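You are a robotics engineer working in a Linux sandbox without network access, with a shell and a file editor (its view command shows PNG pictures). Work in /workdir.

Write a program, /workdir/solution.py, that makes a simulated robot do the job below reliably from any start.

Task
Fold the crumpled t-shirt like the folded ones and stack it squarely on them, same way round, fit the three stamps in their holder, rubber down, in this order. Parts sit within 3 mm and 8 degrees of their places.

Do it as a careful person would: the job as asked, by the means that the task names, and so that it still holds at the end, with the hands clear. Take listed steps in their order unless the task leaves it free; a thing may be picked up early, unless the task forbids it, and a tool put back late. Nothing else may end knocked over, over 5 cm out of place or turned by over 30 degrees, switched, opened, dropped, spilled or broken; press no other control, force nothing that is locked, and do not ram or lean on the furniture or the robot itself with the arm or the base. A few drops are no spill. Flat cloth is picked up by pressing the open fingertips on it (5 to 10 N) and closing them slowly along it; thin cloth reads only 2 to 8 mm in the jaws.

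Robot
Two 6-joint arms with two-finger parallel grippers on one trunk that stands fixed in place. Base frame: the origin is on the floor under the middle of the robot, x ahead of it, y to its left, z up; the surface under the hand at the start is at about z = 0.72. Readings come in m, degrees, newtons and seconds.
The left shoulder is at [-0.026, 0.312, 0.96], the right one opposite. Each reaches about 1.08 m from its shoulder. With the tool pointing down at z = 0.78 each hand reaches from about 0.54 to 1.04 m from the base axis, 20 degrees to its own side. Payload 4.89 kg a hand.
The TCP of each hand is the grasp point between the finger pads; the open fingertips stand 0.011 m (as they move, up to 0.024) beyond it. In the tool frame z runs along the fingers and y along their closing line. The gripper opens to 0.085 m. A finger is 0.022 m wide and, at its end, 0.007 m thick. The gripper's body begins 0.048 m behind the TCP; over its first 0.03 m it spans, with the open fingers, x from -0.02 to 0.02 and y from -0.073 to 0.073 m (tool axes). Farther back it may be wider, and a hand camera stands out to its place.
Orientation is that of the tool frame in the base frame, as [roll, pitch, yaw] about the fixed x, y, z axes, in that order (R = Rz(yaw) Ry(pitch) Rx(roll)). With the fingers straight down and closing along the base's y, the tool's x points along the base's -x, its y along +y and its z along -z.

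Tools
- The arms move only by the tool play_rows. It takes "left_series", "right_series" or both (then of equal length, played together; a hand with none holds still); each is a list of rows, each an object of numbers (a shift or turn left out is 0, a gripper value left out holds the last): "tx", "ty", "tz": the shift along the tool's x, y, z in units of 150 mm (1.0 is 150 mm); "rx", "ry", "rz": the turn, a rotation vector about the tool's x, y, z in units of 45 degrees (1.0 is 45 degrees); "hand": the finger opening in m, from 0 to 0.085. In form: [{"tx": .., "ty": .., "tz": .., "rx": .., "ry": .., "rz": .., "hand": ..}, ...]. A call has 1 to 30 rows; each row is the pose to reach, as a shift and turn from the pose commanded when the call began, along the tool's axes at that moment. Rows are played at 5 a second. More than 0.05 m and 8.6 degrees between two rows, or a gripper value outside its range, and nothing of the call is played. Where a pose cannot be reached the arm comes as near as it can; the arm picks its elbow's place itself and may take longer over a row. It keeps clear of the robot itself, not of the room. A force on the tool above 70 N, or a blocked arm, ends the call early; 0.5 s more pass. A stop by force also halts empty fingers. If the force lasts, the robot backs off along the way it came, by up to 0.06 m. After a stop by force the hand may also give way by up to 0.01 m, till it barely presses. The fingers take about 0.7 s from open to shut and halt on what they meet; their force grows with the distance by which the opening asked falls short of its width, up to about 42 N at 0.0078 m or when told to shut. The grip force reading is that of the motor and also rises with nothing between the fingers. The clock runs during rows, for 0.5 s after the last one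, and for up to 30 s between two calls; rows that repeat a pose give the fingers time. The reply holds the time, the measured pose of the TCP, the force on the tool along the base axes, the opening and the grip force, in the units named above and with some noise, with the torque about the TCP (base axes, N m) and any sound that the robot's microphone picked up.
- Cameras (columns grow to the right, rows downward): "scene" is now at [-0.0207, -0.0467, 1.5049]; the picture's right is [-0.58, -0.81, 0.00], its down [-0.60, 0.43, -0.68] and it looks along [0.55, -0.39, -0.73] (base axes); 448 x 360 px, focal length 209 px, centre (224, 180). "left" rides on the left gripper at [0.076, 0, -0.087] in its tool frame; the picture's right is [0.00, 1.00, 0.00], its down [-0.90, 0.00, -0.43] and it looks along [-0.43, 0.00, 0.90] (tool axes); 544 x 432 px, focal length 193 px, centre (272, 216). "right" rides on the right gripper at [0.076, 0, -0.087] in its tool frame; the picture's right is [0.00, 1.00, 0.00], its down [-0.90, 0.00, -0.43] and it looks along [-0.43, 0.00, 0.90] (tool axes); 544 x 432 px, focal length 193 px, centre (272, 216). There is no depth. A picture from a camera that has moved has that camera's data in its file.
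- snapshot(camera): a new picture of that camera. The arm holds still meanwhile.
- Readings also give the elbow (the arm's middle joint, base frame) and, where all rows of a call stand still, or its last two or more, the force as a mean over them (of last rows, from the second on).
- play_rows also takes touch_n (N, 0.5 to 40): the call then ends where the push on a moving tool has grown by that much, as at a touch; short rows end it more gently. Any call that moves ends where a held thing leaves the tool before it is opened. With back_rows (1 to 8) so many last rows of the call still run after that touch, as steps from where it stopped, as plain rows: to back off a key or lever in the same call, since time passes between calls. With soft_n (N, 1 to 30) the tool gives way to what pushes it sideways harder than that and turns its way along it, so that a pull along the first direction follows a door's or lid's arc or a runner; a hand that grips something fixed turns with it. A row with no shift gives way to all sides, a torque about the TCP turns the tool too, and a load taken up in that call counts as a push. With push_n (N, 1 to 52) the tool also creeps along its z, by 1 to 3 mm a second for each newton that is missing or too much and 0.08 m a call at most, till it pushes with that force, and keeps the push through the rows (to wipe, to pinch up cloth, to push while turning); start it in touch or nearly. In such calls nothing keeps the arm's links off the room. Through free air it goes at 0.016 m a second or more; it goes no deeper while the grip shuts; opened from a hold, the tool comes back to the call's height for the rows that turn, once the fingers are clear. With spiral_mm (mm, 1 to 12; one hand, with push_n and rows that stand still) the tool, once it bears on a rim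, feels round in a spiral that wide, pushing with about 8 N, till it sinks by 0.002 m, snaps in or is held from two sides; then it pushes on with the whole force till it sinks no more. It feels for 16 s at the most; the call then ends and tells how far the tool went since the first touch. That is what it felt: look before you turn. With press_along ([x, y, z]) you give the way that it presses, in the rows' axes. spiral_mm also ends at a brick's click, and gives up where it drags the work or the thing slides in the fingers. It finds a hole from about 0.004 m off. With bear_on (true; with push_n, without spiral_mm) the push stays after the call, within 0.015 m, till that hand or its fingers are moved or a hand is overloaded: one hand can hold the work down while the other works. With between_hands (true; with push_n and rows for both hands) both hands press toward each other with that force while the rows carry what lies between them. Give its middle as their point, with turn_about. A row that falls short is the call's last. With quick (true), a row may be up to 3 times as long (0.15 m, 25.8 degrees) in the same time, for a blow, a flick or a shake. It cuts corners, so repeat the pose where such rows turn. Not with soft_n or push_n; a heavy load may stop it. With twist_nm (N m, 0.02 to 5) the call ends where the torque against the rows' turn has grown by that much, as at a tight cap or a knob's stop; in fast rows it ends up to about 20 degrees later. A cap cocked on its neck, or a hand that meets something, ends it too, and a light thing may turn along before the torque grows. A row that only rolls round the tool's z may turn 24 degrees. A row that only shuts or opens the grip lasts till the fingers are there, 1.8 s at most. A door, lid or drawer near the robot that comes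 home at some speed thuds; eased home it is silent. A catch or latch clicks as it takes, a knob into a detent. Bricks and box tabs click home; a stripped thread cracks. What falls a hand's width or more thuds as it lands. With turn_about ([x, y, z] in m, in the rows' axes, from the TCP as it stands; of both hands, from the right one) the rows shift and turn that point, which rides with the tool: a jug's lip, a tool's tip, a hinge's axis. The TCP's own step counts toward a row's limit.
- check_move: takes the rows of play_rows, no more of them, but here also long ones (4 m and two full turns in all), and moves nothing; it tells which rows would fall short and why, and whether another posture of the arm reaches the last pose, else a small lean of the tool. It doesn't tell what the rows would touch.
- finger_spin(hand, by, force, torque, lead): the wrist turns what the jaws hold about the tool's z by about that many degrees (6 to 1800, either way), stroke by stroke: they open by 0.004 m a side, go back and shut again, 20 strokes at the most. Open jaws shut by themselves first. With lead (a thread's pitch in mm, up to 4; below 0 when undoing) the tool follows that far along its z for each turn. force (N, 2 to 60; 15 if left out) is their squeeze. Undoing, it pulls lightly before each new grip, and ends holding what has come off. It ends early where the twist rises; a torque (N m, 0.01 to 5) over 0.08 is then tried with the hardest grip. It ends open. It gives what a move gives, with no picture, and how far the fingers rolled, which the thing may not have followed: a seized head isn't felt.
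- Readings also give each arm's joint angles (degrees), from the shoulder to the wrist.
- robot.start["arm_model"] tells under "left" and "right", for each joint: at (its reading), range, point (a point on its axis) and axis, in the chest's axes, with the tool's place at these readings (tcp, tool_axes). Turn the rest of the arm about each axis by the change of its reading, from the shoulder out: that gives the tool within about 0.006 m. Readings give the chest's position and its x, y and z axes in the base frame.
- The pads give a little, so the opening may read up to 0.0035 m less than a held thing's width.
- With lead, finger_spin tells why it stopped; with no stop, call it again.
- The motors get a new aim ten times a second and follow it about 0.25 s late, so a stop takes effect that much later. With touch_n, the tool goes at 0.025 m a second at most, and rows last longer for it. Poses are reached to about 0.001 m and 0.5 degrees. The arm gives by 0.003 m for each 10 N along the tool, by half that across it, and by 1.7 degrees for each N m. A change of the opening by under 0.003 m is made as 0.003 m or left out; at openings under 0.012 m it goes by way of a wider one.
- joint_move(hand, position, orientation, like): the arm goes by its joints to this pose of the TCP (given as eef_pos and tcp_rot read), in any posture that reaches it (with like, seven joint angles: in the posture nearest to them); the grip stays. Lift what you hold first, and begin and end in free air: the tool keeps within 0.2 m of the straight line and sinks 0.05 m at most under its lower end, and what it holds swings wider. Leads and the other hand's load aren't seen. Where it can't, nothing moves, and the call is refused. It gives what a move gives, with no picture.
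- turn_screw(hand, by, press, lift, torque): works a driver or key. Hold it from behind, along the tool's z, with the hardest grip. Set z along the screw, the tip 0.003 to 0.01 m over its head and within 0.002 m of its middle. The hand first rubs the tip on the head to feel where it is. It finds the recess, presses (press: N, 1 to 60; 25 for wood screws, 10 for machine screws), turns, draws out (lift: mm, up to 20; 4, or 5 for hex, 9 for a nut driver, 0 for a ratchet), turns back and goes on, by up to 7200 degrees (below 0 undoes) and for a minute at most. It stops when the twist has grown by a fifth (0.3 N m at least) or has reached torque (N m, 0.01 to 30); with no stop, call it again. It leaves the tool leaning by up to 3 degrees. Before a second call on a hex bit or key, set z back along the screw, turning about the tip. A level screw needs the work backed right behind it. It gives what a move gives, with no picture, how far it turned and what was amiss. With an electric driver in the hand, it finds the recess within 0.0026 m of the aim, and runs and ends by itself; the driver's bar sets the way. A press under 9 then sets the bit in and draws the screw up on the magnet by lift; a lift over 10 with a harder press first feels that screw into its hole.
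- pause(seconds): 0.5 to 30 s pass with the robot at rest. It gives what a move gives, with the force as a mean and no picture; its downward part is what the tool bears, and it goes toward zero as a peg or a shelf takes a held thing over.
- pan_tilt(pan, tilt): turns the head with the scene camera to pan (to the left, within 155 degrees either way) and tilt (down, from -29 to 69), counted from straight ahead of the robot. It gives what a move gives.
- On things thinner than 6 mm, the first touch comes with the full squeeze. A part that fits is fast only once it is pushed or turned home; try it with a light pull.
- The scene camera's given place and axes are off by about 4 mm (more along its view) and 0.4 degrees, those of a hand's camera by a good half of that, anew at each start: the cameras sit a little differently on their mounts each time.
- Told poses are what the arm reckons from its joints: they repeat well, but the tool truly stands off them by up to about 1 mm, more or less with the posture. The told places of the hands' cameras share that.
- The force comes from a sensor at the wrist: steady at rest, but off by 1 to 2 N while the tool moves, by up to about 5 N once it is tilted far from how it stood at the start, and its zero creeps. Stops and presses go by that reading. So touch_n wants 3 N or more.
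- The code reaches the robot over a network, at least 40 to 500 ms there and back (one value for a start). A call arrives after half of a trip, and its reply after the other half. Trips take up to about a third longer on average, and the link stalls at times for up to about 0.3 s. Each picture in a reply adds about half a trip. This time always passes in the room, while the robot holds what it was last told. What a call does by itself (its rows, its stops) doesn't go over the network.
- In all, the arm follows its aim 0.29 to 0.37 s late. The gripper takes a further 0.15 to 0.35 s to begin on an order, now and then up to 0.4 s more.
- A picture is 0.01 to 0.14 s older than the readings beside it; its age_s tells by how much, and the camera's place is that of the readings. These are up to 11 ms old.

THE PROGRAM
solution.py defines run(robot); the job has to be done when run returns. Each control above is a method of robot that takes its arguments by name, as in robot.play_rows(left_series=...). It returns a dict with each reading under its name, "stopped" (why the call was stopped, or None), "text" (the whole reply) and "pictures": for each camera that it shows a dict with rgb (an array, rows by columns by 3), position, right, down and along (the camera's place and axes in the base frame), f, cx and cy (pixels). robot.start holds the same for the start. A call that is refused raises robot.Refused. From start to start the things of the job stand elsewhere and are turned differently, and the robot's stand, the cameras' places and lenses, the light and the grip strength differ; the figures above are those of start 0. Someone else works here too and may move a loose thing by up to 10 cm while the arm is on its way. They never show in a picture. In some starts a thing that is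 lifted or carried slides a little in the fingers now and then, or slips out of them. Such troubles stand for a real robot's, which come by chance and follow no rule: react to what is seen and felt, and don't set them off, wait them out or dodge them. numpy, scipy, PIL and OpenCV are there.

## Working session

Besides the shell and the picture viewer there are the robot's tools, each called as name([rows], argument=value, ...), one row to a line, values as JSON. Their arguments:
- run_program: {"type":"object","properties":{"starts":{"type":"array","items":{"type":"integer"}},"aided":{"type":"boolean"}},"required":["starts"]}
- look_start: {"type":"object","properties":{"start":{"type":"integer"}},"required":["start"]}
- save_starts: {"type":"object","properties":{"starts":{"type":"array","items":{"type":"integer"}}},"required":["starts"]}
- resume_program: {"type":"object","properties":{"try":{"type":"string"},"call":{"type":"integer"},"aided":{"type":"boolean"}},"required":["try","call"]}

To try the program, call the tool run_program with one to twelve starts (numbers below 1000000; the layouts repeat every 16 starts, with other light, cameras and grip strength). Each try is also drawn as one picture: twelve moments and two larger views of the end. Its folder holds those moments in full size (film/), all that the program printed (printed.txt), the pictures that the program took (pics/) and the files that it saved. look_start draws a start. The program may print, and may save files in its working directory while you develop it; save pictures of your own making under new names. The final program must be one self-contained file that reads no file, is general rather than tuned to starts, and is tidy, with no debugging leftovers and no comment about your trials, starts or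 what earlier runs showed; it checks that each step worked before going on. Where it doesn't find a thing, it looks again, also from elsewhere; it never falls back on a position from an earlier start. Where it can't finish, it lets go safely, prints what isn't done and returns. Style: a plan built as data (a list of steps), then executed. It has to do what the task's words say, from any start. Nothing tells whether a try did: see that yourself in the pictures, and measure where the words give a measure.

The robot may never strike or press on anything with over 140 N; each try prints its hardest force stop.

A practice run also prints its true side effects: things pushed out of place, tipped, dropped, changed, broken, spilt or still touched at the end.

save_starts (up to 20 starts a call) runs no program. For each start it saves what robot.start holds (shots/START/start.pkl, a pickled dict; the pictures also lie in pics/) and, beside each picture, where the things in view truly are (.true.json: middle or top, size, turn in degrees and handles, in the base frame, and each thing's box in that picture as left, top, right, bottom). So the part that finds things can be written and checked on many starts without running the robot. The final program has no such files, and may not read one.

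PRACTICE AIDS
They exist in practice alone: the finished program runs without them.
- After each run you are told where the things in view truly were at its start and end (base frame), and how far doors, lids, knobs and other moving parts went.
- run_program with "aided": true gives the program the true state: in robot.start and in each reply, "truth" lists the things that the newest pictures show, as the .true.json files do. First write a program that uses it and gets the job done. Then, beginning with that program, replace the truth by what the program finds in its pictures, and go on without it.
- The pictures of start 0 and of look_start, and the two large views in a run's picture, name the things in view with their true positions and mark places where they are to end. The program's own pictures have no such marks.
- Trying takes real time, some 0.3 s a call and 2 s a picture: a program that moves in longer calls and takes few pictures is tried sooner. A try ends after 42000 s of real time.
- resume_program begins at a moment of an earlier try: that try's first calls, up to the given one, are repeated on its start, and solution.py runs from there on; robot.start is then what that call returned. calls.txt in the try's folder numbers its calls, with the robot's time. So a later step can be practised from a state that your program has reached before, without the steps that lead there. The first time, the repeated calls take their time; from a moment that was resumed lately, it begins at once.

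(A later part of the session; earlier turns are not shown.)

```bash
cd /workdir && cat src/c_parts.py src/c_shirt.py
```

```text
# ---------------------------------------------------------------- the stamps and their holder
# The holder's own x runs across it. A stamp's own x lies the same way when it sits in its pocket.

def rectangle(length, width):
    return resampled(np.array([(1, 1), (-1, 1), (-1, -1), (1, -1)]) * (length / 2, width / 2), 0.002)


def circle(width):
    return resampled(heading(np.arange(0, 360, 5)) * width / 2, 0.002)


Stamp = namedtuple("Stamp", "name mark shape widths symmetry pocket")
STAMPS = (Stamp("square", View.red, rectangle(0.044, 0.044), {0: 0.044, 90: 0.044}, 90, vec(0, 0.075)),
          Stamp("round", View.yellow, circle(0.048), dict.fromkeys(range(0, 180, 15), 0.048), 15, vec(0, -0.005)),
          Stamp("oblong", View.green, rectangle(0.056, 0.03), {0: 0.03, 90: 0.056}, 180, vec(0, -0.08)))
STAMP_HEIGHT = 0.032
HOLDER_SIZE = vec(0.0755, 0.2235)
RIM_Z, POCKET_Z = 0.733, 0.7255


def aligned(shape, grid, mask, place, reaches=(0.015, 0.01, 0.006, 0.004, 0.003, 0.002, 0.002)):
    """The shape moved onto the mask's outline: its place, its scale and the share of it that fits."""
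    own, own_normals = shape
    outline, outline_normals = grid.outline(mask, 0.001)
    tree = cKDTree(np.hstack([outline, 0.004 * outline_normals]))
    place, scale = np.array(place, float), 1.0
    for reach in reaches:
        arms, normals = turned(own * scale, place[2]), turned(own_normals, place[2])
        distance, index = tree.query(np.hstack([place[:2] + arms, 0.004 * normals]))
        weights = np.maximum(1 - (distance / reach) ** 2, 0)
        misses = np.sum((outline[index] - place[:2] - arms) * normals, -1)
        slopes = np.column_stack([normals, np.sum(turned(arms, 90) * normals, -1), np.sum(arms * normals, -1)])
        weighted = slopes.T * weights
        step = np.linalg.solve(weighted @ slopes + np.diag([0.1, 0.1, 1e-3, 2e-3]), weighted @ misses)
        place += vec(*step[:2], np.degrees(step[2]))
        scale *= 1 + step[3]
    return place, scale, np.mean(distance < 0.002)


def holder_in(view, near):
    """The holder's place, either way round."""
    grid = view.grid
    pieces = blobs(grid, grid.opened(view.orange(), 0.002), 0.002)
    if pieces:
        core = min(pieces, key=lambda piece: norm(grid.points[piece] - near).min())
        table = np.median(view.red_blue[grid.ring(core, 0.015, 0.04) & view.seen])
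        tinted = view.seen & (view.red_blue > 0.6 * table + 0.4 * np.median(view.red_blue[core]))
        mask = max(blobs(grid, grid.opened(tinted, 0.002)), key=lambda piece: (piece & core).sum())
        guesses = [box_round(grid.points[part]) for part in (mask, core)]
        place, scale, share = max((aligned(rectangle(*HOLDER_SIZE), grid, mask, guess) for guess in guesses),
                                  key=lambda fit: fit[2])
        if share > 0.6 and abs(scale - 1) < 0.05:
            return place
    raise Setback("the holder is not in view")


def pockets_matched(view, place):
    """The holder's place, turned the way round in which the pockets' rims lie on edges in the picture."""
    shades = cv2.GaussianBlur(view.light, (0, 0), 2.0)
    edges = np.hypot(*np.gradient(shades))
    rims = np.vstack([stamp.shape[0] + 0.001 * stamp.shape[1] + stamp.pocket for stamp in STAMPS])
    return max((place, place + (0, 0, 180)), key=lambda way: np.sqrt(view.grid.read(edges, placed(rims, way))).mean())


def marks_in(view, stamp):
    """The places where the stamp's mark shows on wood."""
    grid, wood = view.grid, view.wooden() & ~view.red() & ~view.orange()
    marks = blobs(grid, grid.opened(stamp.mark(view), 0.001), 0.00004)[:20]
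    return [grid.points[mark].mean(0) for mark in marks
            if grid.area(mark) < 0.0012 and wood[grid.ring(mark, 0.003, 0.007)].mean() > 0.6]


def mark_near(view, stamp, near, within):
    for mark in marks_in(view, stamp):
        if norm(mark - near) < within:
            return mark
    raise Setback(f"the {stamp.name} stamp is not where it was seen")


def stamp_in(view, stamp, near):
    """The stamp's place, from the outline of its top."""
    grid, middle = view.grid, mark_near(view, stamp, near, 0.04)
    distance, mark = norm(grid.points - middle), stamp.mark(view)
    wood = (distance < 0.019) & ~grid.grown(mark, 0.002) & view.wooden()
    top = view.seen & (view.red_blue > np.median(view.red_blue[wood]) - 0.22)
    top &= view.red_green < np.median(view.red_green[wood]) + 0.13
    top = ndimage.binary_fill_holes(top | grid.grown(mark & (distance < 0.018), 0.001) | (distance < 0.01))
    top = min(blobs(grid, grid.opened(top & (distance < 0.042), 0.003)), key=lambda piece: distance[piece].min())
    fits = [aligned(stamp.shape, grid, top, (*middle, angle)) for angle in range(0, stamp.symmetry, 30)]
    place, scale, share = max(fits, key=lambda fit: fit[2])
    if share < 0.5 or abs(scale - 1) > 0.12:
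        raise Setback(f"the {stamp.name} stamp's outline is unclear")
    return place


# ---------------------------------------------------------------- the shirt
# The shirt's own frame: the origin is the top of the collar, and x points from the hem to the collar.

SHIRT_LENGTH, SHIRT_AREA = 0.425, 0.138
PACKET_LENGTH, PACKET_WIDTH = 0.215, 0.184
PRINT_X = -0.144
NECKLINE = [(-0.012, 0.0), (-0.009, 0.025), (0.0, 0.048), (-0.012, 0.056)]
OPEN_SIDE = NECKLINE + [(-0.046, 0.133), (-0.105, 0.238), (-0.196, 0.197), (-0.18, 0.155), (-SHIRT_LENGTH, 0.148)]
FOLDED_SIDE = NECKLINE + [(-0.028, PACKET_WIDTH / 2), (-SHIRT_LENGTH, 0.085)]
SLANTED_SIDE = FOLDED_SIDE[:-1] + OPEN_SIDE[-1:]
PACKET_SIDE = FOLDED_SIDE[:-1] + [(-PACKET_LENGTH, 0.088)]


def pattern(left, right, keep=lambda x, y: x < 1):
    """Points and normals of the outline with these two sides, or of the part of it that is kept."""
    points, normals = resampled(np.vstack([left, np.multiply(right[:0:-1], (1, -1))]), 0.008)
    return points[keep(*points.T)], normals[keep(*points.T)]


def sleeveless(x, y):
    return (x < -0.22) | (abs(y) < 0.115)


FLAT = pattern(OPEN_SIDE, OPEN_SIDE)
HEM = pattern(OPEN_SIDE, OPEN_SIDE, lambda x, y: x < -0.32)
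SHOULDERS = pattern(OPEN_SIDE, OPEN_SIDE, lambda x, y: (x > -0.07) & (abs(y) < 0.16))
CUFF = pattern(OPEN_SIDE, OPEN_SIDE, lambda x, y: (y > 0.165) & (0.91 * y - 0.41 * x > 0.228))
BODY = pattern(OPEN_SIDE, OPEN_SIDE, sleeveless)
HALF_OPEN = pattern(FOLDED_SIDE, OPEN_SIDE, sleeveless)
STRIP = pattern(FOLDED_SIDE, FOLDED_SIDE)
STAGES = {1: (BODY, pattern(SLANTED_SIDE, OPEN_SIDE, sleeveless), HALF_OPEN),
          -1: (HALF_OPEN, pattern(FOLDED_SIDE, SLANTED_SIDE), STRIP)}
PACKET = pattern(PACKET_SIDE, PACKET_SIDE)

Print = namedtuple("Print", "middle collarwards")


def rigid_fit(own, found, weights):
    a, b = (np.average(points, axis=0, weights=weights) for points in (own, found))
    moments = ((own - a) * weights[:, None]).T @ (found - b)
    angle = np.degrees(np.arctan2(moments[0, 1] - moments[1, 0], np.trace(moments)))
    return vec(*(b - turned(a, angle)), angle)


def nearness(a, b):
    return np.exp(-norm(a[:, None] - b[None]) ** 2 / (2 * 0.08 ** 2))


class Fit:
    """A pattern laid on the cloth's outline, and bent a little to follow it."""

    def __init__(self, cloth, shape, place):
        tree = cKDTree(np.hstack([cloth.outline, 0.02 * cloth.normals]))
        self.place, self.own = np.array(place, float), shape[0]
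        self.pull = np.zeros_like(self.own)
        kernel = nearness(self.own, self.own)
        for reach, bend in [(0.035, False)] * 3 + [(0.022, False)] * 4 + [(0.025, True)] * 4 + [(0.017, True)] * 3:
            normals = turned(shape[1], self.place[2])
            distance, index = tree.query(np.hstack([self.at(self.own), 0.02 * normals]))
            weights = np.maximum(1 - (distance / reach) ** 2, 0) + 1e-6
            if bend:
                misses = cloth.outline[index] - placed(self.own, self.place)
                self.pull = np.linalg.solve(kernel + np.diag(0.7 / weights), misses)
            else:
                self.place = rigid_fit(self.own, cloth.outline[index], weights)
        self.share = np.mean(np.clip(2 - distance / 0.007, 0, 1))

    def at(self, own):
        own = np.asarray(own, float)
        return placed(own, self.place) + (nearness(own.reshape(-1, 2), self.own) @ self.pull).reshape(own.shape)


class Cloth:
    """The largest piece of blue cloth in a view, with its print."""

    def __init__(self, view, ignore=False):
        self.view, self.grid = view, view.grid
        grid = self.grid
        pieces = blobs(grid, grid.opened(view.blue() & ~np.asarray(ignore), 0.003), 0.008)
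        if not pieces:
            raise Setback("the shirt is not in view")
        self.print, printed = self.find_print(pieces[0])
        self.mask = ndimage.binary_fill_holes(blobs(grid, pieces[0] | printed)[0])
        self.points, self.area = grid.points[self.mask], grid.area(self.mask)
        self.middle = self.points.mean(0)
        self.outline, self.normals = grid.outline(self.mask)
        self.whole = grid.area(grid.grown(self.mask, 0.005) & ~view.seen) < 0.0002

    def find_print(self, blue):
        """The print (heart, flower and leaf in a row), if its heart shows, and the cells that it covers."""
        grid, view = self.grid, self.view
        marks = ndimage.binary_fill_holes(grid.closed(blue, 0.06)) & ~blue & view.seen
        hearts = blobs(grid, marks & view.red(), 0.0003)
        if not hearts:
            return None, np.zeros_like(blue)
        heart = grid.points[hearts[0]].mean(0)
        marks &= norm(grid.points - heart) < 0.125
        marks &= grid.grown(grid.opened(marks, 0.004), 0.006)
        beside = marks & ~grid.grown(hearts[0], 0.005) & (view.green() | (norm(grid.points - heart) < 0.08))
        if grid.area(beside) < 0.0002:
            return None, marks
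        across = unit(grid.points[beside].mean(0) - heart)
        return Print(heart + 0.049 * across, turned(across, 90)), marks

    def find(self, shape, angles=range(-180, 180, 5)):
        """The best fit of a pattern anywhere on the outline."""
        own, own_angles = shape[0], bearing(shape[1])
        centre, cell = own.mean(0), 0.008
        low, guesses = self.middle - 0.5, []
        for angle in angles:
            i, j = np.nonzero(abs(wrap(bearing(self.normals)[:, None] - own_angles - angle)) < 15)
            spots = self.outline[i] - turned(own[j] - centre, angle)
            hits = np.zeros((126, 126, len(own)), bool)
            hits[(*np.clip((spots - low) / cell, 0, 125).astype(int).T, j)] = True
            votes = ndimage.maximum_filter(hits, (2, 2, 1)).sum(-1)
            peak = np.unravel_index(votes.argmax(), votes.shape)
            guesses.append((votes.max(), vec(*(low + cell * np.array(peak) - turned(centre, angle)), angle)))
        guesses.sort(key=lambda guess: -guess[0])
        return max((Fit(self, shape, place) for _, place in guesses[:12]), key=lambda fit: fit.share)

    def packet(self):
        """The fit of the folded shirt's outline, print up, or None."""
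        if self.print:
            origin = self.print.middle - PRINT_X * self.print.collarwards
            return Fit(self, PACKET, (*origin, bearing(self.print.collarwards)))

    def tips(self):
        """The points of the outline that stand out from the cloth's bulk, the farthest out first."""
        depth = self.grid.depth(self.mask)
        out = -self.grid.read(self.grid.depth(depth > 0.6 * depth.max()), self.outline)
        peaks = np.flatnonzero(out == ndimage.maximum_filter1d(out, 15, mode="wrap"))
        return self.outline[peaks[np.argsort(-out[peaks])]]

    def ends(self):
        """The two ends of a drawn-out shirt; where the print shows, those on the collar's side."""
        spans = norm(self.outline[:, None] - self.outline)
        ends = self.outline[list(np.unravel_index(spans.argmax(), spans.shape))]
        along = unit(ends[0] - ends[1])
        aside = turned(along, 90)
        if self.print and abs(aside @ self.print.collarwards) > 0.6:
            aside *= 0.6 * np.sign(aside @ self.print.collarwards)
            ends = self.outline[[np.argmax(self.outline @ (way * along + aside)) for way in (1, -1)]]
        return ends

    def slack_edge(self):
        """The narrow tip of a shirt pulled into a triangle, and the direction of the straight edge that leaves it."""
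        tip, far = sorted(self.ends(), key=lambda end: np.sum(norm(self.points - end) < 0.12))
        i = norm(self.outline - tip).argmin()
        edges = [self.outline[(i + way * np.arange(12, 56)) % len(self.outline)] for way in (1, -1)]
        edge = min(edges, key=lambda points: unit(points[-1] - points[0]) @ unit(far - tip))
        along = unit(edge[-1] - edge[0])
        straight = np.ptp(edge @ turned(along, 90)) < 0.016
        return (tip, along) if straight and 0.15 < along @ unit(far - tip) < 0.88 else None

    def edge(self, near, inwards, within=0.03):
        """Where the cloth begins on the line through near."""
        line = near + np.arange(-within, within, 0.001)[:, None] * inwards
        on = self.grid.read(self.mask, line) > 0.5
        return line[np.argmax(on)] if on.any() and not on[0] else near

    def nearest(self, point):
        return self.outline[norm(self.outline - point).argmin()]

    def inwards(self, point):
        return unit(self.points[norm(self.points - point) < 0.045].mean(0) - point)
```

```bash
cd /workdir && cat src/d_room.py src/e_ways.py
```

```text
# ---------------------------------------------------------------- the room

ROOM_GRID = Grid((0.1, -1.3), (1.3, 1.3), 0.008)
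TALL_Z = 1.0
PILE_Z = 0.762


def hull(mask):
    filled = np.zeros(mask.shape, np.uint8)
    if mask.any():
        cv2.fillConvexPoly(filled, cv2.convexHull(np.int32(np.argwhere(mask)[:, ::-1])), 1)
    return filled > 0


class Room:
    """Where the tables are clear, where tall things stand and where shirts and the holder may lie."""

    def __init__(self, views):
        self.grid = grid = ROOM_GRID
        plain, seen = [view.plain() for view in views], sum(view.seen for view in views)

        def agreed(colour):
            return sum(colour(view) for view in views) >= np.maximum(1, 0.55 * seen)

        self.table = grid.opened(grid.grown(sum(plain) >= np.clip(seen, 1, 2), 0.021), 0.04)
        self.shirts = self.on_table(grid.closed(agreed(View.blue), 0.02), 0.01)
        self.holders = self.on_table(grid.closed(agreed(View.orange), 0.01), 0.004)
        shirts, holders = joined(self.shirts, grid), joined(self.holders, grid)
        bare = [mask & self.table | view.blue() & grid.grown(shirts, 0.05) for view, mask in zip(views, plain)]
        tall = self.tall(views, bare) & ~grid.grown(shirts | holders, 0.05)
        self.tall_distance = -grid.depth(joined(blobs(grid, tall, 0.007), grid))
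        self.litter = agreed(View.wooden) & ~grid.grown(shirts, 0.01)
        self.clear_depth, self.chance = None, np.random.default_rng(0)

    def on_table(self, mask, least_area):
        pieces = [ndimage.binary_fill_holes(piece) for piece in blobs(self.grid, mask, least_area)]
        return [piece for piece in pieces if self.table[self.grid.ring(piece, 0.03, 0.12)].mean() > 0.15]

    def tall(self, views, bare):
        """Places behind clear table over which no camera sees through to bare table."""
        grid, solid = self.grid, np.zeros_like(self.table)
        for z in np.arange(0.86, TALL_Z, 0.02):
            through = np.zeros_like(solid)
            for view, mask in zip(views, bare):
                eye = vec(*view.picture["position"])
                behind = eye[:2] + (grid.points - eye[:2]) * (eye[2] - TABLE_Z) / (eye[2] - z)
                through |= grid.read(grid.grown(mask, 0.015), behind) > 0.5
            solid |= ~through
        nearer = [grid.points - unit(grid.points) * step for step in np.arange(0.05, 0.4, 0.05)]
        return grid.opened(solid & ~self.table & (grid.read(self.table, nearer).max(0) > 0.5), 0.012)

    def settle(self, pile, heap):
        """Counts the table under the crumpled shirt as clear, but not that round the pile and small things."""
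        grid = self.grid
        under_heap = grid.grown(heap, 0.07) & hull(self.table & grid.grown(heap, 0.2))
        self.clear_depth = grid.depth((self.table | under_heap) & ~grid.grown(pile | self.litter, 0.015))

    def middle(self, piece):
        return self.grid.points[piece].mean(0)

    def clearance(self, points):
        return self.grid.read(self.clear_depth, points, -1.0)

    def places(self, shape, count):
        """Places at which a flat shape lies on clear table, and its margin at each."""
        spots = self.grid.points[::2, ::2][self.clear_depth[::2, ::2] > 0.08]
        spots = spots[np.max([norm(spots - foot) for foot in ARM_FOOT.values()], 0) < 1.0]
        if not len(spots):
            raise Setback("no clear table is within reach")
        angles, middle = np.arange(-180, 180, 10.0), (np.min(shape, 0) + np.max(shape, 0)) / 2
        origins = spots[:, None] - turned(middle, angles)
        places = np.dstack([origins, np.broadcast_to(angles, origins.shape[:2])]).reshape(-1, 3)
        rings = np.vstack([resampled(middle + (shape - middle) * size, 0.045)[0] for size in (0.7, 0.35)])
        margins = self.clearance(placed(np.vstack([resampled(shape, 0.04)[0], rings]), places[:, None])).min(-1)
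        scatter = self.chance.uniform(0, 0.03, len(places))
        best = fitting(margins)
        best = best[np.argsort(-np.minimum(margins, 0.03)[best] - scatter[best])[:count]]
        return places[best], margins[best]


def fitting(margins, count=None):
    """The indices of the widest margins; negative ones count only if there are hardly any others."""
    order = np.argsort(-margins)[:count]
    return order[margins[order] > min(0.0, margins.max() - 0.01)]


# ---------------------------------------------------------------- finding room for the arms
# A track is a row of poses of the closed fingertips, and begins where they take hold. Choices of
# tracks come as an array (choice, track, pose, 6). A way gives each track a hand and its TCP poses.
# A margin is the distance by which something keeps within its limits.

PARKED = {hand: pose((0.17, 0.79 * SIDE[hand]), 1.2, 45 * SIDE[hand]) for hand in HANDS}
DODGES = np.vstack([lean * heading(np.arange(0, 360, 90)) for lean in (16, 32)])
AMPLE = 0.06
BETWEEN = 4

Way = namedtuple("Way", "poses margin")


def tracks_at(tracks, places):
    """Tracks given in a thing's own frame, for each of its places."""
    tracks, places = np.asarray(tracks), np.reshape(places, (-1, 1, 1, 3))
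    return pose(placed(tracks[..., :2], places), tracks[..., 2], tracks[..., 3] + places[..., 2],
                turned(tracks[..., 4:], places[..., 2]))


def chained(*parts):
    """Tracks put together from their parts; a part with one choice goes with all choices of the others."""
    parts = [np.array(part, ndmin=4) for part in parts]
    count = max(len(part) for part in parts)
    return np.concatenate([np.broadcast_to(part, (count, *part.shape[1:])) for part in parts], 2)


def soft_least(*margins):
    margins = np.clip(np.broadcast_arrays(*margins, AMPLE), -1, 1)
    return -0.012 * np.log(np.exp(-margins / 0.012).sum(0))


def filled(hand, poses, pivots=None):
    """The poses with others in between, on arcs round the pivots or else round the arm's foot."""
    facing = 0.0 if pivots is None else 90 * SIDE[hand]
    pivots = np.broadcast_to(ARM_FOOT[hand] if pivots is None else pivots, poses[:, :2].shape)
    out = poses[:, :2] - pivots
    columns = [*pivots.T, norm(out), wrap(bearing(out) - facing) + facing, *poses[:, 2:].T]
    steps = np.arange((len(poses) - 1) * BETWEEN + 1) / BETWEEN
    x, y, radius, angle, *rest = (np.interp(steps, np.arange(len(poses)), column) for column in columns)
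    return np.column_stack([np.stack([x, y], -1) + radius[:, None] * heading(angle), *rest])


def arm_margin(room, hand, p):
    """The arm's margin to its limits, to the trunk and to tall things."""
    stretch, links = posture(hand, p).stretch, arm_links(hand, p)
    margins = [STRETCH_LIMIT + 0.01 - stretch, stretch - STRETCH_LEAST, 0.002 * (ROLL_LIMIT - abs(roll(hand, p))),
               clear_of_itself(links)]
    if room:
        spots = np.stack([links[..., :7, 0, :], links[..., :7, :, :].mean(-2), links[..., :7, 1, :]], -3)
        beside = np.maximum(room.grid.read(room.tall_distance, spots[..., :2], 1.0), 0)
        gaps = np.hypot(beside, np.maximum(spots[..., 2] - TALL_Z, 0)) - LINK_RADII[:7]
        margins.append(gaps.min((-1, -2)) - 0.012)
    return np.min(margins, 0)


def both_margin(room, poses):
    poses = {**PARKED, **poses}
    apart = arms_apart(poses["left"], poses["right"])
    return np.minimum(apart, np.minimum(*(arm_margin(room, hand, poses[hand]) for hand in HANDS)))


def hand_poses(room, hand, tracks, role, flip, dodge):
    """One hand's TCP poses for one track of each choice, and their margins; a dodge is added to its lean."""
    tips = tracks[:, role]
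    poses = tips.copy()
    poses[:, 1:, 4:] += 0 if dodge is None else dodge
    for _ in range(2):
        poses[..., :3] = tips[..., :3] - fingertip(0) * pointing(poses)
        if dodge is not None:
            poses[:, 1:] = within_reach(hand, poses[:, 1:])
    poses[..., 3] += flip
    if tracks.shape[1] == 2:
        across = wrap(bearing(SIDE[hand] * (tips - tracks[:, 1 - role])) - 90)
        poses[..., 3] = np.unwrap(poses[..., 3] - across, period=360) + across
        poses[..., 3] -= 360 * np.round(roll(hand, poses).mean(-1, keepdims=True) / 360)
    else:
        poses[..., 3] -= 360 * np.round(roll(hand, poses) / 360)
    awkward = 0.0004 * norm(poses[..., 4:] - tips[..., 4:]).max(-1) + 0.00003 * abs(roll(hand, poses)).max(-1)
    awkward += 0.0001 * abs(np.diff(poses[..., 3])).sum(-1)
    before = poses[:, :1] - pose(0.025 * unit(poses[:, :1, 4:]), 0.0)
    return poses, np.minimum(arm_margin(room, hand, np.hstack([before, poses])).min(-1), AMPLE - awkward)


def dodging_poses(room, hand, tracks, role, flip):
    """The same, with the hand leaning out of the way after the pinch where room is tight."""
    poses, margins = hand_poses(room, hand, tracks, role, flip, vec(0, 0))
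    tight = np.flatnonzero((-0.08 < margins) & (margins < 0.02))
    tight = tight[arm_margin(room, hand, poses[tight, 0]) > margins[tight] + 0.008]
    for dodge in DODGES if len(tight) else ():
        leaning, gains = hand_poses(room, hand, tracks[tight], role, flip, dodge)
        better = gains > margins[tight] + 0.005
        poses[tight[better]], margins[tight[better]] = leaning[better], np.minimum(gains[better], 0.025)
    return poses, margins


def ways_for(room, tracks, may_lean=True):
    """All choices of tracks, for each way of sharing them out to the hands and of turning these."""
    for order in itertools.permutations(HANDS, tracks.shape[1]):
        variants = [[dodging_poses(room, hand, tracks, role, flip) if may_lean else
                     hand_poses(room, hand, tracks, role, flip, None) for flip in (0, 180)]
                    for role, hand in enumerate(order)]
        for chosen in itertools.product(*variants):
            poses, margins = dict(zip(order, (p for p, _ in chosen))), [margin for _, margin in chosen]
            hopeful, apart = np.min(margins, 0) > -0.04, np.full(len(tracks), -0.2)
            both = {**PARKED, **{hand: p[hopeful] for hand, p in poses.items()}}
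            apart[hopeful] = arms_apart(both["left"], both["right"]).min(-1)
            yield Way(poses, soft_least(*margins, apart))


def margins_of(room, tracks):
    """The best margin that each choice of tracks has."""
    return np.max([way.margin for way in ways_for(room, tracks)], 0)


def best_way(room, tracks, merits=AMPLE, may_lean=True):
    """The best way through one of the choices, filled in; merits are other margins of the choices."""
    ways = list(ways_for(room, np.asarray(tracks), may_lean))
    scores = soft_least([way.margin for way in ways], merits)
    best = (-np.inf, None)
    for index in np.argsort(-scores, axis=None)[:25]:
        variant, choice = np.unravel_index(index, scores.shape)
        poses = {hand: p[choice] for hand, p in ways[variant].poses.items()}
        pivots = sum(poses.values())[:, :2] / 2 if len(poses) == 2 else None
        poses = {hand: filled(hand, p, pivots) for hand, p in poses.items()}
        if may_lean:
            poses = {hand: np.vstack([p[:1], within_reach(hand, p[1:])]) for hand, p in poses.items()}
        margin = both_margin(room, poses).min()
        best = max(best, (min(margin, scores[variant, choice]), Way(poses, margin)), key=lambda pair: pair[0])
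    return best[1]


def route(room, here, goals, leeway):
    """Rows of poses for both hands through free air: the plainest route that has room."""
    wanted, best = min(leeway, both_margin(room, here), both_margin(room, goals)) - 0.004, (-np.inf, None)
    for plainest in range(3):
        for height in (0.93, 1.07, 1.25) if room else (1.2,):
            up, over = ({hand: within_reach(hand, raised(p, max(0, height - p[2]))) for hand, p in ends.items()}
                        for ends in (here, goals))
            detours = ([[]],
                       [[{**up, hand: over[hand]}] for hand in HANDS],
                       [[{**up, hand: PARKED[hand]}, {**over, hand: PARKED[hand]}] for hand in HANDS] + [[PARKED]])
            for detour in detours[plainest]:
                stations = [here, up, *detour, over, goals]
                poses = {hand: filled(hand, np.array([station[hand] for station in stations])) for hand in HANDS}
                poses = {hand: np.vstack([within_reach(hand, p[:-1]), p[-1:]]) for hand, p in poses.items()}
                margin = both_margin(room, poses).min()
                if margin > wanted:
                    return poses
                best = max(best, (margin, poses), key=lambda pair: pair[0])
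    return best[1]


def legs_of(poses, speed, first=0, last=-1, gaps={}):
    """The legs through filled poses, from one of the original poses to a later one."""
    stations = range(0, len(next(iter(poses.values()))), BETWEEN)
    return [Leg({hand: p[i + 1] for hand, p in poses.items()}, speed, gaps) for i in range(stations[first], stations[last])]
```

```bash
cd /workdir && cat src/f_worker.py src/g_find.py
```

```text
# ---------------------------------------------------------------- looking and handling

CAMERA_BACK = 0.076
EMPTY_GAP = 0.0006
PINCH_PUSH = 6
VANTAGES = [(0.40, 0.80, 1.28), (0.62, 0.72, 1.22), (0.62, 0.25, 1.25), (0.42, 0.22, 1.28),
            (0.30, 0.90, 1.25), (0.50, 0.50, 1.32), (0.75, 0.45, 1.15)]


class Worker(Arms):
    """The two arms, and what is known of the room and the things in it."""

    def __init__(self, robot):
        super().__init__(robot)
        self.vantages, self.overviews = itertools.cycle(VANTAGES), []
        self.room = self.pile = self.holder = self.flat_places = None
        self.shirt_near = self.shirt_angle = self.cloth = None
        self.way, self.leeway = None, 0.015

    def move(self, *legs):
        """Plays the legs; if they end early, the arms are given more room from then on."""
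        reply = self.play(*legs)
        if cut_short(reply):
            self.leeway += 0.01
            raise Setback(f"a move ended early ({reply['stopped'] or 'out of reach'})")

    def travel(self, goals, gaps={}):
        """Takes hands through free air to these poses; a hand that has none is parked."""
        poses = route(self.room, {hand: self.pose(hand) for hand in HANDS}, {**PARKED, **goals}, self.leeway)
        self.move(*legs_of(poses, BRISK, 0, 1), *legs_of(poses, FAST, 1, -2, gaps), *legs_of(poses, BRISK, -2, -1, gaps))

    def view(self, hand, middle, z, half, cell):
        return View(self.snapshot(hand), Grid(middle - half, middle + half, cell), z, self.gap(hand))

    def look(self, middle, height, z=TABLE_Z, half=0.42, cell=0.002, turn=0):
        """A view of the place from the hand that gets over it best."""
        choices = []
        for hand, lean in itertools.product(HANDS, range(0, 60, 5)):
            outwards = unit(middle - ARM_FOOT[hand])
            p = pose(middle, z, bearing(outwards) / 2 + turn, outwards * lean)
            p[:3] -= height * pointing(p)
            choices.append((min(both_margin(self.room, {hand: p}), 0.03) - 0.0003 * lean, hand, p))
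        _, hand, p = max(choices, key=lambda choice: choice[0])
        self.travel({hand: p}, {hand: OPEN})
        return self.view(hand, middle, z, half, cell)

    def look_closely(self, middle, z, half, cell, yaw=90.0):
        """Two views from straight above and from opposite sides, so that the camera's errors cancel."""
        choices = []
        for hand, turn in itertools.product(HANDS, range(-75, 91, 15)):
            yaws = yaw + turn + vec(0, 180)
            poses = pose(middle + CAMERA_BACK * heading(yaws), z + 0.115, yaws)
            poses[:, 3] -= 360 * np.round(roll(hand, poses) / 360)
            choices.append((min(both_margin(self.room, {hand: poses}).min(), 0.03) - 0.0003 * abs(turn), hand, poses))
        _, hand, poses = max(choices, key=lambda choice: choice[0])
        for p in sorted(poses, key=lambda p: abs(p[3] - self.pose(hand)[3])):
            self.travel({hand: p}, {hand: OPEN})
            yield self.view(hand, middle, z, half, cell)

    def pinch(self, way, span=0.04):
        """Presses the open fingertips on the cloth's edge and closes them along it, the inner one resting."""
        todo = {hand: poses[0] for hand, poses in way.poses.items()}
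        inwards = {hand: np.append(unit(p[4:]), np.zeros(4)) for hand, p in todo.items()}
        for attempt in range(3):
            down = {hand: raised(p, 0.003 + fingertip(span) - fingertip(0)) + inwards[hand] * (0.008 * attempt - span / 2)
                    for hand, p in todo.items()}
            if attempt == 0:
                self.travel({hand: raised(p, 0.05) for hand, p in down.items()}, dict.fromkeys(todo, span))
                self.move(Leg(down, 0.1))
                self.check_cloth_unmoved(next(iter(todo)))
                self.way, self.cloth = way, None
            else:
                self.move(grip_leg(todo, span), Leg({hand: raised(p, 0.02) for hand, p in down.items()}, GENTLE),
                          Leg(down, 0.1))
            rest = {hand: self.aim(hand) for hand in todo}
            closing = [Leg({hand: p + inwards[hand] * span / 2 * share for hand, p in rest.items()}, span / 1.1,
                           dict.fromkeys(todo, span * (1 - share))) for share in (1 / 3, 2 / 3, 1)]
            self.play(*[grip_leg(todo, span)] * 3, *closing, grip_leg(todo, 0.0), push_n=PINCH_PUSH)
            todo = {hand: p for hand, p in todo.items() if self.gap(hand) < EMPTY_GAP}
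            if not todo:
                return
        raise Setback("the fingers caught no cloth")

    def check_cloth_unmoved(self, hand):
        view = self.view(hand, self.pose(hand)[:2], self.cloth.view.z, 0.09, 0.003)
        depth = self.cloth.grid.read(self.cloth.grid.depth(self.cloth.mask), view.grid.points)
        gone = view.seen & (depth > 0.012) & (view.red_blue > -0.1) & ~(view.red() | view.green())
        come = view.blue() & (depth < -0.03)
        self.unmoved = (view.grid.area(gone), view.grid.area(come))
        if view.grid.area(gone | come) > 0.001:
            raise Setback("the shirt no longer lies as it was seen")

    def carry(self, *legs):
        """Moves what the hands hold, and makes sure that they still do."""
        self.move(*legs)
        if any(self.gap(hand) < EMPTY_GAP for hand in self.way.poses):
            raise Setback("it slipped out of the fingers")

    def release(self, by=0.026):
        """Opens the fingers and draws them back along themselves, then up."""
        back, self.way = {hand: self.pose(hand) for hand in self.way.poses}, None
        for p in back.values():
            p[:3] -= 0.04 * pointing(p)
        self.move(Leg({}, gaps={hand: min(self.gap(hand) + by, OPEN) for hand in back}), Leg(back, 0.12),
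                  Leg({hand: raised(p, 0.05) for hand, p in back.items()}, BRISK))

    def let_go(self):
        """Sets down whatever is still held: at the end of its way if that is near, else back where it lay."""
        self.cloth = None
        if not self.way:
            return
        poses = self.way.poses
        off = sum(norm(p[:, :3] - self.pose(hand)[:3]) for hand, p in poses.items()) / len(poses)
        if off[-1] > 0.04 and any(self.gap(hand) > EMPTY_GAP for hand in poses):
            self.shirt_near = np.mean([p[0, :2] for p in poses.values()], 0)
            with contextlib.suppress(Setback):
                self.play(*[Leg({hand: raised(p[i], 0.006) for hand, p in poses.items()}, GENTLE)
                            for i in range(off.argmin(), -1, -1)])
        with contextlib.suppress(Setback):
            self.release(0.02)


# ---------------------------------------------------------------- steps: looking round

def survey(work):
    """Maps the tables from several places, and tells the pile from the crumpled shirt."""
    for x, y, z in itertools.islice(work.vantages, 4):
        work.travel({hand: pose((x, y * SIDE[hand]), z) for hand in HANDS}, dict.fromkeys(HANDS, OPEN))
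        work.overviews += [View(work.snapshot(hand), ROOM_GRID, TABLE_Z, OPEN) for hand in HANDS]
        if len(work.overviews) == 2:
            work.call("pan_tilt", pan=0, tilt=55)
            work.overviews.append(View(work.snapshot("scene"), ROOM_GRID, TABLE_Z))
    work.room = room = Room(work.overviews)
    if len(room.shirts) < 2:
        raise Setback("the pile and the crumpled shirt are not both in view")
    for pile in room.shirts[:4]:
        with contextlib.suppress(Setback):
            work.pile = find_pile(work, room.middle(pile))
            heap = next(piece for piece in room.shirts if piece is not pile)
            work.shirt_near = room.middle(heap)
            room.settle(pile, heap)
            work.flat_places = places_to_fold(room, work.pile)
            return
    raise Setback("none of the shirts in view is folded")


def find_pile(work, near):
    """The place of the pile's top shirt."""
    for height in (0.33, 0.42):
        cloth = Cloth(work.look(near, height, PILE_Z - 0.004, 0.26, 0.0015))
        fit, near = cloth.packet(), cloth.middle
        if cloth.whole:
            break
    if not fit or fit.share < 0.85 or not 0.031 < cloth.area < 0.045:
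        raise Setback("the pile is not in view")
    return fit.place


def by_pile(work, points, margin):
    return (abs(unplaced(points, work.pile) + (PACKET_LENGTH / 2, 0)) < margin + vec(PACKET_LENGTH, PACKET_WIDTH) / 2).all(-1)


def find_shirt(work):
    """The shirt as it lies on the table now, or None if it shows nowhere beside the pile."""
    if work.cloth:
        return work.cloth
    elsewhere = [vec(0.55, y) for y in (0.0, 0.5, -0.5, 0.95, -0.95)]
    for near in [work.shirt_near] + sorted(elsewhere, key=lambda spot: norm(spot - work.shirt_near)):
        with contextlib.suppress(Setback):
            for height, turn in ((0.53, 0), (0.53, 0), (0.6, 70)):
                view = work.look(near, height, TABLE_Z + 0.008, turn=turn)
                points = view.grid.points
                work.cloth = Cloth(view, by_pile(work, points, 0.035) | (work.room.clearance(points) < -0.12))
                work.shirt_near = near = work.cloth.middle
                if work.cloth.whole and norm(near - points.mean((0, 1))) < 0.15:
                    break
        if work.cloth:
            return work.cloth


def find_holder(work):
    """Measures the holder's place and tells which way round it stands."""
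    room = work.room
    round_pile = placed((-PACKET_LENGTH / 2, 0) + 0.25 * heading(np.arange(0, 360, 90)), work.pile)
    for near in [room.middle(piece) for piece in room.holders[:3]] + list(round_pile):
        with contextlib.suppress(Setback):
            rough = holder_in(work.look(near, 0.28, RIM_Z, 0.25), near)
            views = work.look_closely(rough[:2], RIM_Z, 0.14, 0.0007, rough[2])
            work.holder = agreed_place([pockets_matched(view, holder_in(view, rough[:2])) for view in views], 360)
            return
    raise Setback("the holder is not in view")


def agreed_place(places, symmetry):
    first, second = places
    turn = wrap(second[2] - first[2], symmetry)
    if norm(second[:2] - first[:2]) > 0.014 or abs(turn) > 10:
        raise Setback("two views disagree")
    return vec(*(first[:2] + second[:2]) / 2, first[2] + turn / 2)


def find_stamp(work, stamp):
    """The stamp's place, and the close views of it."""
    offsets = [vec(-0.05, 0)] + [radius * heading(angle) for radius in (0.17, 0.33) for angle in range(210, -150, -60)]
    for spot in placed(offsets, (*work.holder[:2], work.pile[2])):
        with contextlib.suppress(Setback):
            overview = work.look(spot, 0.25, TABLE_Z + STAMP_HEIGHT, 0.33, 0.0012)
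            for mark in sorted(marks_in(overview, stamp), key=lambda mark: norm(mark - work.holder[:2]))[:2]:
                with contextlib.suppress(Setback):
                    views = list(work.look_closely(mark, TABLE_Z + STAMP_HEIGHT, 0.085, 0.0005))
                    return agreed_place([stamp_in(view, stamp, mark) for view in views], stamp.symmetry), views
    raise Setback(f"the {stamp.name} stamp is not in view")
```

```bash
cd /workdir && cat src/h_spread.py src/i_fold.py
```

```text
# ---------------------------------------------------------------- steps: spreading the shirt out

PINCH_DEPTH = 0.03
ENOUGH, BARELY = -0.003, -0.008
MIRRORS = np.array([(1, 1), (1, -1)])

Hold = namedtuple("Hold", "corner inwards length")
HEM_HOLD = Hold(vec(-SHIRT_LENGTH, 0.125), vec(1, 0), 0.41)
SLACK_HOLD = Hold(vec(-SHIRT_LENGTH, 0.1), vec(1, 0), 0.41)
SHOULDER_HOLD = Hold(vec(-0.041, 0.122), vec(-0.92, -0.39), 0.37)


def pinch_pose(edge, inwards, depth=PINCH_DEPTH, z=TABLE_Z):
    """Where the fingertips meet when they take an edge; they lean a little towards the cloth."""
    return pose(edge + depth * inwards, z + 0.002, bearing(inwards) - 90, 3 * inwards)


def lay_track(end, yaw, along, length, lean=30, rest=0.014, drag=0.04, z=TABLE_Z):
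    """Lays hanging cloth of this length down by drawing it along; its leading face comes to lie below."""
    behind = vec(length + drag, length + drag - 0.02, (length + drag + 0.05) / 2, 0.07, 0)
    heights = vec(length + 0.04, length - 0.01, length / 2 + 0.02, 0.05, rest)
    return pose(end - behind[:, None] * along, z + heights, yaw, np.outer(vec(0, 0, 0.35, 0.7, 1), -lean * along))


def lay_down(work, poses, first):
    """Follows a way that ends with a lay track, and lets go."""
    work.carry(*legs_of(poses, BRISK, first, -5))
    work.shirt_near = np.mean([p[::BETWEEN][[-4, -1], :2] for p in poses.values()], (0, 1))
    work.move(*legs_of(poses, 0.3, -5, -2), *legs_of(poses, GENTLE, -2))
    work.release()


def draw_out(work, starts, span=0.04):
    """Lifts the shirt by the first of these pinches that is in reach, and draws it out over clear table."""
    length = 0.49
    places, clear = work.room.places(np.array([(0.04, 0.03), (-length, 0.11), (-length, -0.11), (0.04, -0.03)]), 1200)
    next_hold = [[pinch_pose(vec(0, 0), vec(-1, 0))], [pinch_pose(vec(-length, 0), vec(1, 0))]]
    fitness = soft_least(clear + 0.02, margins_of(work.room, tracks_at(next_hold, places)) - 0.01)
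    good = np.argsort(-fitness)[:150]
    lays = tracks_at([lay_track(vec(0, 0), 90, vec(1, 0), length, lean=20, drag=0.0)], places[good])
    lays[..., 0, 2] += 0.05
    for start in starts:
        lift = pose(start[:2], lays[0, 0, 0, 2], start[3])
        way = best_way(work.room, chained([[start, lift]], lays), fitness[good])
        if way.margin > ENOUGH:
            work.pinch(way, span)
            lay_down(work, way.poses, 0)
            return True
    return False


def by_tip(work, cloth):
    """Draws the shirt out by a cuff, or else by whatever stands out."""
    cuff, tips = cloth.find(CUFF), cloth.tips()[:6]
    if cuff.share > 0.92:
        tips = np.vstack([cloth.nearest(cuff.at((-0.108, 0.236))), tips])
    return draw_out(work, [pinch_pose(tip, unit(cloth.inwards(tip) + unit(cloth.middle - tip)), 0.035)
                           for tip in tips if work.room.clearance(tip) > -0.03])


def by_ends(work, cloth):
    """Pulls a drawn-out shirt taut between its ends, and lays it down broadside."""
    ends, length = cloth.ends(), 0.31
    if norm(ends[0] - ends[1]) < 0.38 or cloth.area > 0.7 * SHIRT_AREA:
        return False
    line = unit(ends[1] - ends[0]) * vec(1, -1)[:, None]
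    starts = np.array([pinch_pose(end, unit(cloth.inwards(end) + towards)) for end, towards in zip(ends, line)])
    lifts = pose(starts[:, :2] + 0.015 * line, TABLE_Z + length + 0.08, bearing(line) - 90)
    half = norm(lifts[0, :2] - lifts[1, :2]) / 2
    side = np.array([(0.03, half + 0.05), (-0.17, 0.19), (-0.34, 0.14)])
    places, clear = work.room.places(np.vstack([side, side[::-1] * (1, -1)]), 1500)
    next_hold = [[pinch_pose(vec(-0.33, y), vec(1, 0))] for y in (0.125, -0.125)]
    fitness = soft_least(clear + 0.02, margins_of(work.room, tracks_at(next_hold, places)) - 0.01)
    good = np.argsort(-fitness)[:200]
    lays = tracks_at([lay_track(vec(0, y), -90 - 90 * np.sign(y), vec(1, 0), length, 0, 0.012, 0.01)
                      for y in (half, -half)], places[good])
    first = np.stack([starts, lifts], 1)
    way = best_way(work.room, np.vstack([chained(first, lays), chained(first[::-1], lays)]), np.tile(fitness[good], 2))
    if way.margin < ENOUGH:
        return False
    work.pinch(way)
    work.carry(*legs_of(way.poses, BRISK, 0, 1))
    gained = pull_taut(work) - 0.015
    outwards = {hand: unit(way.poses[hand][:, :2] - way.poses[other(hand)][:, :2]) for hand in HANDS}
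    lay_down(work, {hand: p + pose(outwards[hand] * gained / 2, 0) for hand, p in way.poses.items()}, 1)
    return True


def pull_taut(work):
    """Draws the hands apart till the cloth between them pulls, and tells how far that was."""
    here = {hand: work.pose(hand) for hand in HANDS}
    apart = {hand: p + pose(0.09 * unit(p[:2] - here[other(hand)][:2]), 0) for hand, p in here.items()}
    work.play(Leg(apart, 0.05), touch_n=3)
    return sum(norm(work.pose(hand)[:2] - p[:2]) for hand, p in here.items())


def flat_tracks(hold, face_up):
    """Tracks, in the shirt's own frame, that lay it on its face from a hold at two corners."""
    along = vec(-np.sign(hold.inwards[0]), 0)
    return [lay_track((corner + PINCH_DEPTH * inwards) * (1, -1 if face_up else 1),
                      bearing(inwards) - 90 + 180 * face_up, along, hold.length)
            for corner, inwards in zip(hold.corner * MIRRORS, hold.inwards * MIRRORS)]


def lay_flat(work, cloth, hold, corners, angle):
    """Lifts the shirt by two corners of one end, and lays it down where it can be folded."""
    face_up = bool(cloth.print) and cloth.print.collarwards @ heading(angle) > 0
    onwards, firsts = np.sign(hold.inwards[0]) * heading(angle), []
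    for corner, inwards in zip(corners, turned(hold.inwards * MIRRORS, angle)):
        start = pinch_pose(cloth.edge(corner, inwards, 0.015), inwards)
        firsts.append([start, pose(start[:2] + 0.08 * onwards, TABLE_Z + hold.length + 0.06, start[3])])
    places, fitness = work.flat_places
    way = best_way(work.room, chained(firsts, tracks_at(flat_tracks(hold, face_up), places)), fitness)
    if way.margin < ENOUGH:
        return False
    work.pinch(way)
    lay_down(work, way.poses, 0)
    return True


def by_edge(work, cloth, shape, hold):
    fit = cloth.find(shape)
    found = fit.share > 0.93 and cloth.area > 0.45 * SHIRT_AREA
    return found and lay_flat(work, cloth, hold, fit.at(hold.corner * MIRRORS), fit.place[2])


def by_hem(work, cloth):
    return by_edge(work, cloth, HEM, HEM_HOLD)


def by_shoulders(work, cloth):
    return by_edge(work, cloth, SHOULDERS, SHOULDER_HOLD)


def by_corner(work, cloth):
    """Takes a shirt that lies in a triangle by the slack edge at its narrow tip, which is the hem."""
    edge = cloth.slack_edge()
    if not edge or cloth.area < 0.5 * SHIRT_AREA:
        return False
    tip, along = edge
    angle = bearing(along) + 90 * np.sign((cloth.middle - tip) @ turned(along, 90))
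    corners = tip + 0.13 * along + turned(vec(0, SLACK_HOLD.corner[1]) * MIRRORS, angle)
    return lay_flat(work, cloth, SLACK_HOLD, corners, angle)


def off_pile(work):
    """Draws a shirt that lies on the pile back onto the table."""
    work.cloth = stack_seen(work)
    if not draw_out(work, [pinch_pose(placed(vec(-0.012, 0), work.pile), -heading(work.pile[2]), 0.045, PILE_Z)], 0.06):
        raise Setback("the shirt is out of reach")


def lies_ready(work, cloth):
    """Whether the shirt lies flat on its face, and where the hands can fold it."""
    if cloth.print or cloth.area < 0.8 * SHIRT_AREA:
        return False
    fit = cloth.find(BODY)
    work.shirt_angle = fit.place[2]
    return fit.share > 0.95 and folding_margins(work.room, fit.place, unplaced(cloth.outline, fit.place)) > BARELY


def spread_shirt(work):
    """Picks the best hold that the shirt offers, again and again, till it lies flat on its face."""
    holds = all_holds = (by_hem, by_hem, by_hem, by_shoulders, by_corner, by_corner, by_ends, by_tip)
    for _ in range(12):
        cloth = find_shirt(work)
        if not cloth:
            off_pile(work)
        elif lies_ready(work, cloth):
            return
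        else:
            hold = next((hold for hold in dict.fromkeys(holds) if hold(work, cloth)), None)
            if not hold:
                raise Setback("the shirt offers no hold within reach")
            holds = all_holds if hold is by_tip else holds[:holds.index(hold)] + holds[holds.index(hold) + 1:]
    raise Setback("the shirt will not lie flat")


# ---------------------------------------------------------------- steps: folding and stacking

CROSS_FOLD_X = -0.226
CROSS_HOLDS = ((0.068, -0.068), (0.076, -0.076))
CARRY_DEPTH, CARRY_SPAN, CARRY_REST = 0.05, 0.065, 0.02


def fold_track(start, end, rest):
    """From a pinch in an arc over to the end, the fingers leaning back onto the fold."""
    over, t = end - start[:2], np.linspace(0.25, 1, 4)
    turn = 2 * wrap(bearing(over) - bearing(start[4:]))
    heights = 0.004 + (rest - 0.004) * t + 0.4 * norm(over) * np.sin(np.pi * t)
    return np.vstack([start, pose(start[:2] + np.outer(1 - np.cos(np.pi * t), over / 2), TABLE_Z + heights,
                                  start[3] + turn * t, np.outer(-30 * t, unit(over)))])


def side_tracks(outline, side):
    """Tracks that fold in the sleeve and the hem's corner where these stand out on this side, the longer first."""
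    x, y = outline[:, 0], side * outline[:, 1]
    line = np.interp(x, *np.transpose(FOLDED_SIDE[:-3:-1]))
    tracks = []
    for beyond in sorted((np.where(zone, y - line, -1) for zone in (x > -0.25, x < -0.38)), key=np.max, reverse=True):
        if beyond.max() > 0.013:
            edge_x = x[beyond > beyond.max() - 0.02].mean()
            i = np.argmax(beyond - 10 * abs(x - edge_x) - (beyond < beyond.max() - 0.03))
            start = pinch_pose(outline[i], vec(0, -side), min(PINCH_DEPTH, 0.005 + beyond[i] / 2))
            end_y = min(2 * line[i] - side * start[1] + 0.004, side * start[1] - 0.03)
            tracks.append(fold_track(start, vec(min(x[i], -0.1), side * end_y), 0.018))
    return tracks


def collar_edge(outline, y):
    """The point of an outline's collar end that lies so far from its middle line."""
    return outline[np.argmin(abs(outline[:, 1] - y) + (outline[:, 0] < -0.1))]


def cross_tracks(outline, offsets):
    """Tracks that fold the collar end over the hem end."""
    tracks = []
    for y in offsets:
        start = pinch_pose(collar_edge(outline, y), vec(-1, 0))
        tracks.append(fold_track(start, vec(2 * CROSS_FOLD_X - start[0] + 0.004, start[1]), 0.026))
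        tracks[-1][1:, 5] -= 6 * np.sign(y)
    return tracks


def carry_tracks(outline, z, places, pile):
    """Tracks that lift the folded shirt by its collar and lay it on the pile, for each of its places."""
    start = pinch_pose(collar_edge(outline, 0.0), vec(-1, 0), CARRY_DEPTH, z)
    lift = pose(start[:2] - (0.12, 0), PILE_Z + 0.26, start[3])
    lay = lay_track(start[:2] + (0.02, 0), start[3], vec(1, 0), 0.18, 25, CARRY_REST, 0.01, PILE_Z)
    lay[:3, 4] = -15
    return chained(tracks_at([[start, lift]], places), tracks_at([lay], pile))


def folding_margins(room, places, outline):
    """The margins for all folds at each place; one hand will do for the sides, but two are better."""
    margins = [margins_of(room, tracks_at(cross_tracks(STRIP[0], CROSS_HOLDS[0]), places))]
    for tracks in filter(None, (side_tracks(outline, side) for side in (1, -1))):
        singly = np.min([margins_of(room, tracks_at([track], places)) for track in tracks], 0)
        margins.append(np.maximum(margins_of(room, tracks_at(tracks, places)), np.minimum(singly, 0.025)))
    return np.min(margins, 0)


def places_to_fold(room, pile):
    """The best places for the flat shirt, with its collar towards the robot and away from it, and their margins."""
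    side = np.array([(0.01, 0.05), (-0.1, 0.22), (-0.19, 0.195), (-0.2, 0.155), (-0.435, 0.15)])
    places, clear = room.places(np.vstack([side, side[::-1] * (1, -1)]), 2500)
    fitness = soft_least(clear + 0.012, margins_of(room, tracks_at(flat_tracks(HEM_HOLD, True), places)))
    good = np.argsort(-fitness)[:700]
    places, fitness = places[good], fitness[good]
    folded = np.column_stack([placed(vec(2 * CROSS_FOLD_X, 0), places), places[:, 2] + 180])
    carrying = margins_of(room, carry_tracks(PACKET[0], TABLE_Z, folded, pile))
    fitness = soft_least(fitness, folding_margins(room, places, FLAT[0]) - 0.005, carrying)
    away = abs(places[:, 2]) < 90
    good = np.concatenate([np.flatnonzero(kind)[fitting(fitness[kind], 60)] for kind in (away, ~away) if kind.any()])
    return places[good], fitness[good]


def shirt_as(work, *shapes):
    """The shirt's place, and its outline in its own frame; it has to have one of these shapes."""
    cloth = find_shirt(work)
    fits = [cloth.find(shape, work.shirt_angle + np.arange(-20, 21, 5)) for shape in shapes] if cloth else []
    fit = max(fits, key=lambda fit: fit.share, default=None)
    if not fit or fit.share < 0.6:
        raise Spoilt("the shirt has lost its shape")
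    work.shirt_angle = fit.place[2]
    return fit.place, unplaced(cloth.outline, fit.place)


def fold_over(work, place, *choices):
    """Folds along the first of these sets of tracks for which the arms have room, or else the roomiest."""
    ways = []
    for tracks in choices:
        ways.append(best_way(work.room, tracks_at(tracks, place)))
        if ways[-1].margin > work.leeway - 0.015:
            break
    way = max(ways, key=lambda way: way.margin)
    if way.margin < BARELY:
        raise Spoilt("the shirt lies out of reach")
    work.pinch(way)
    work.move(*legs_of(way.poses, GENTLE))
    work.release()


def fold_side(work, side):
    """Folds one side in, and again whatever of it still stands out."""
    for folds_left in range(4, -1, -1):
        place, outline = shirt_as(work, *STAGES[side])
        tracks = side_tracks(outline, side)
        if not tracks:
            return
        if folds_left:
            fold_over(work, place, tracks, tracks[:1])
    raise Spoilt("a side of the shirt still stands out")


def fold_across(work):
    """Folds the collar end over the hem end, which brings the collar and the print on top."""
    if not is_packet(find_shirt(work)):
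        place, outline = shirt_as(work, STRIP)
        fold_over(work, place, *(cross_tracks(outline, offsets) for offsets in CROSS_HOLDS))
        work.shirt_near = placed(vec(1.5 * CROSS_FOLD_X, 0), place)
        if not is_packet(find_shirt(work)):
            raise Spoilt("the folded shirt is not neat")


def is_packet(cloth):
    fit = cloth and cloth.packet()
    return bool(fit) and fit.share > 0.8 and 0.03 < cloth.area < 0.047


def stack_seen(work):
    return Cloth(work.look(placed(vec(-PACKET_LENGTH / 2, 0), work.pile), 0.33, PILE_Z + 0.015, 0.3, 0.0015))


def carry_to_pile(work, cloth, z):
    """Lifts the folded shirt by its collar and lays it on the pile."""
    place = cloth.packet().place
    way = best_way(work.room, carry_tracks(unplaced(cloth.outline, place), z, place, work.pile))
    if way.margin < ENOUGH:
        raise Spoilt("the folded shirt lies out of reach")
    work.cloth = cloth
    work.pinch(way, CARRY_SPAN)
    work.carry(*legs_of(way.poses, GENTLE, 0, 1), *legs_of(way.poses, 0.3, 1, 2))
    work.move(*legs_of(way.poses, 0.15, 2))
    work.release()


def stack_shirt(work):
    """Lays the folded shirt on the pile, and lays it anew if it is not square with it."""
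    cloth, z = find_shirt(work), TABLE_Z
    if not is_packet(cloth):
        raise Spoilt("the shirt has come unfolded")
    work.pile = find_pile(work, placed(vec(-PACKET_LENGTH / 2, 0), work.pile))
    for _ in range(3):
        carry_to_pile(work, cloth, z)
        cloth, z = stack_seen(work), PILE_Z
        if not is_packet(cloth):
            raise Spoilt("the shirt has come unfolded")
        place = cloth.packet().place
        corners = vec(0, -PACKET_LENGTH)[:, None] * (1, 0)
        if norm(placed(corners, place) - placed(corners, work.pile)).max() < 0.02:
            return
    raise Spoilt("the shirt does not lie squarely on the pile")
```

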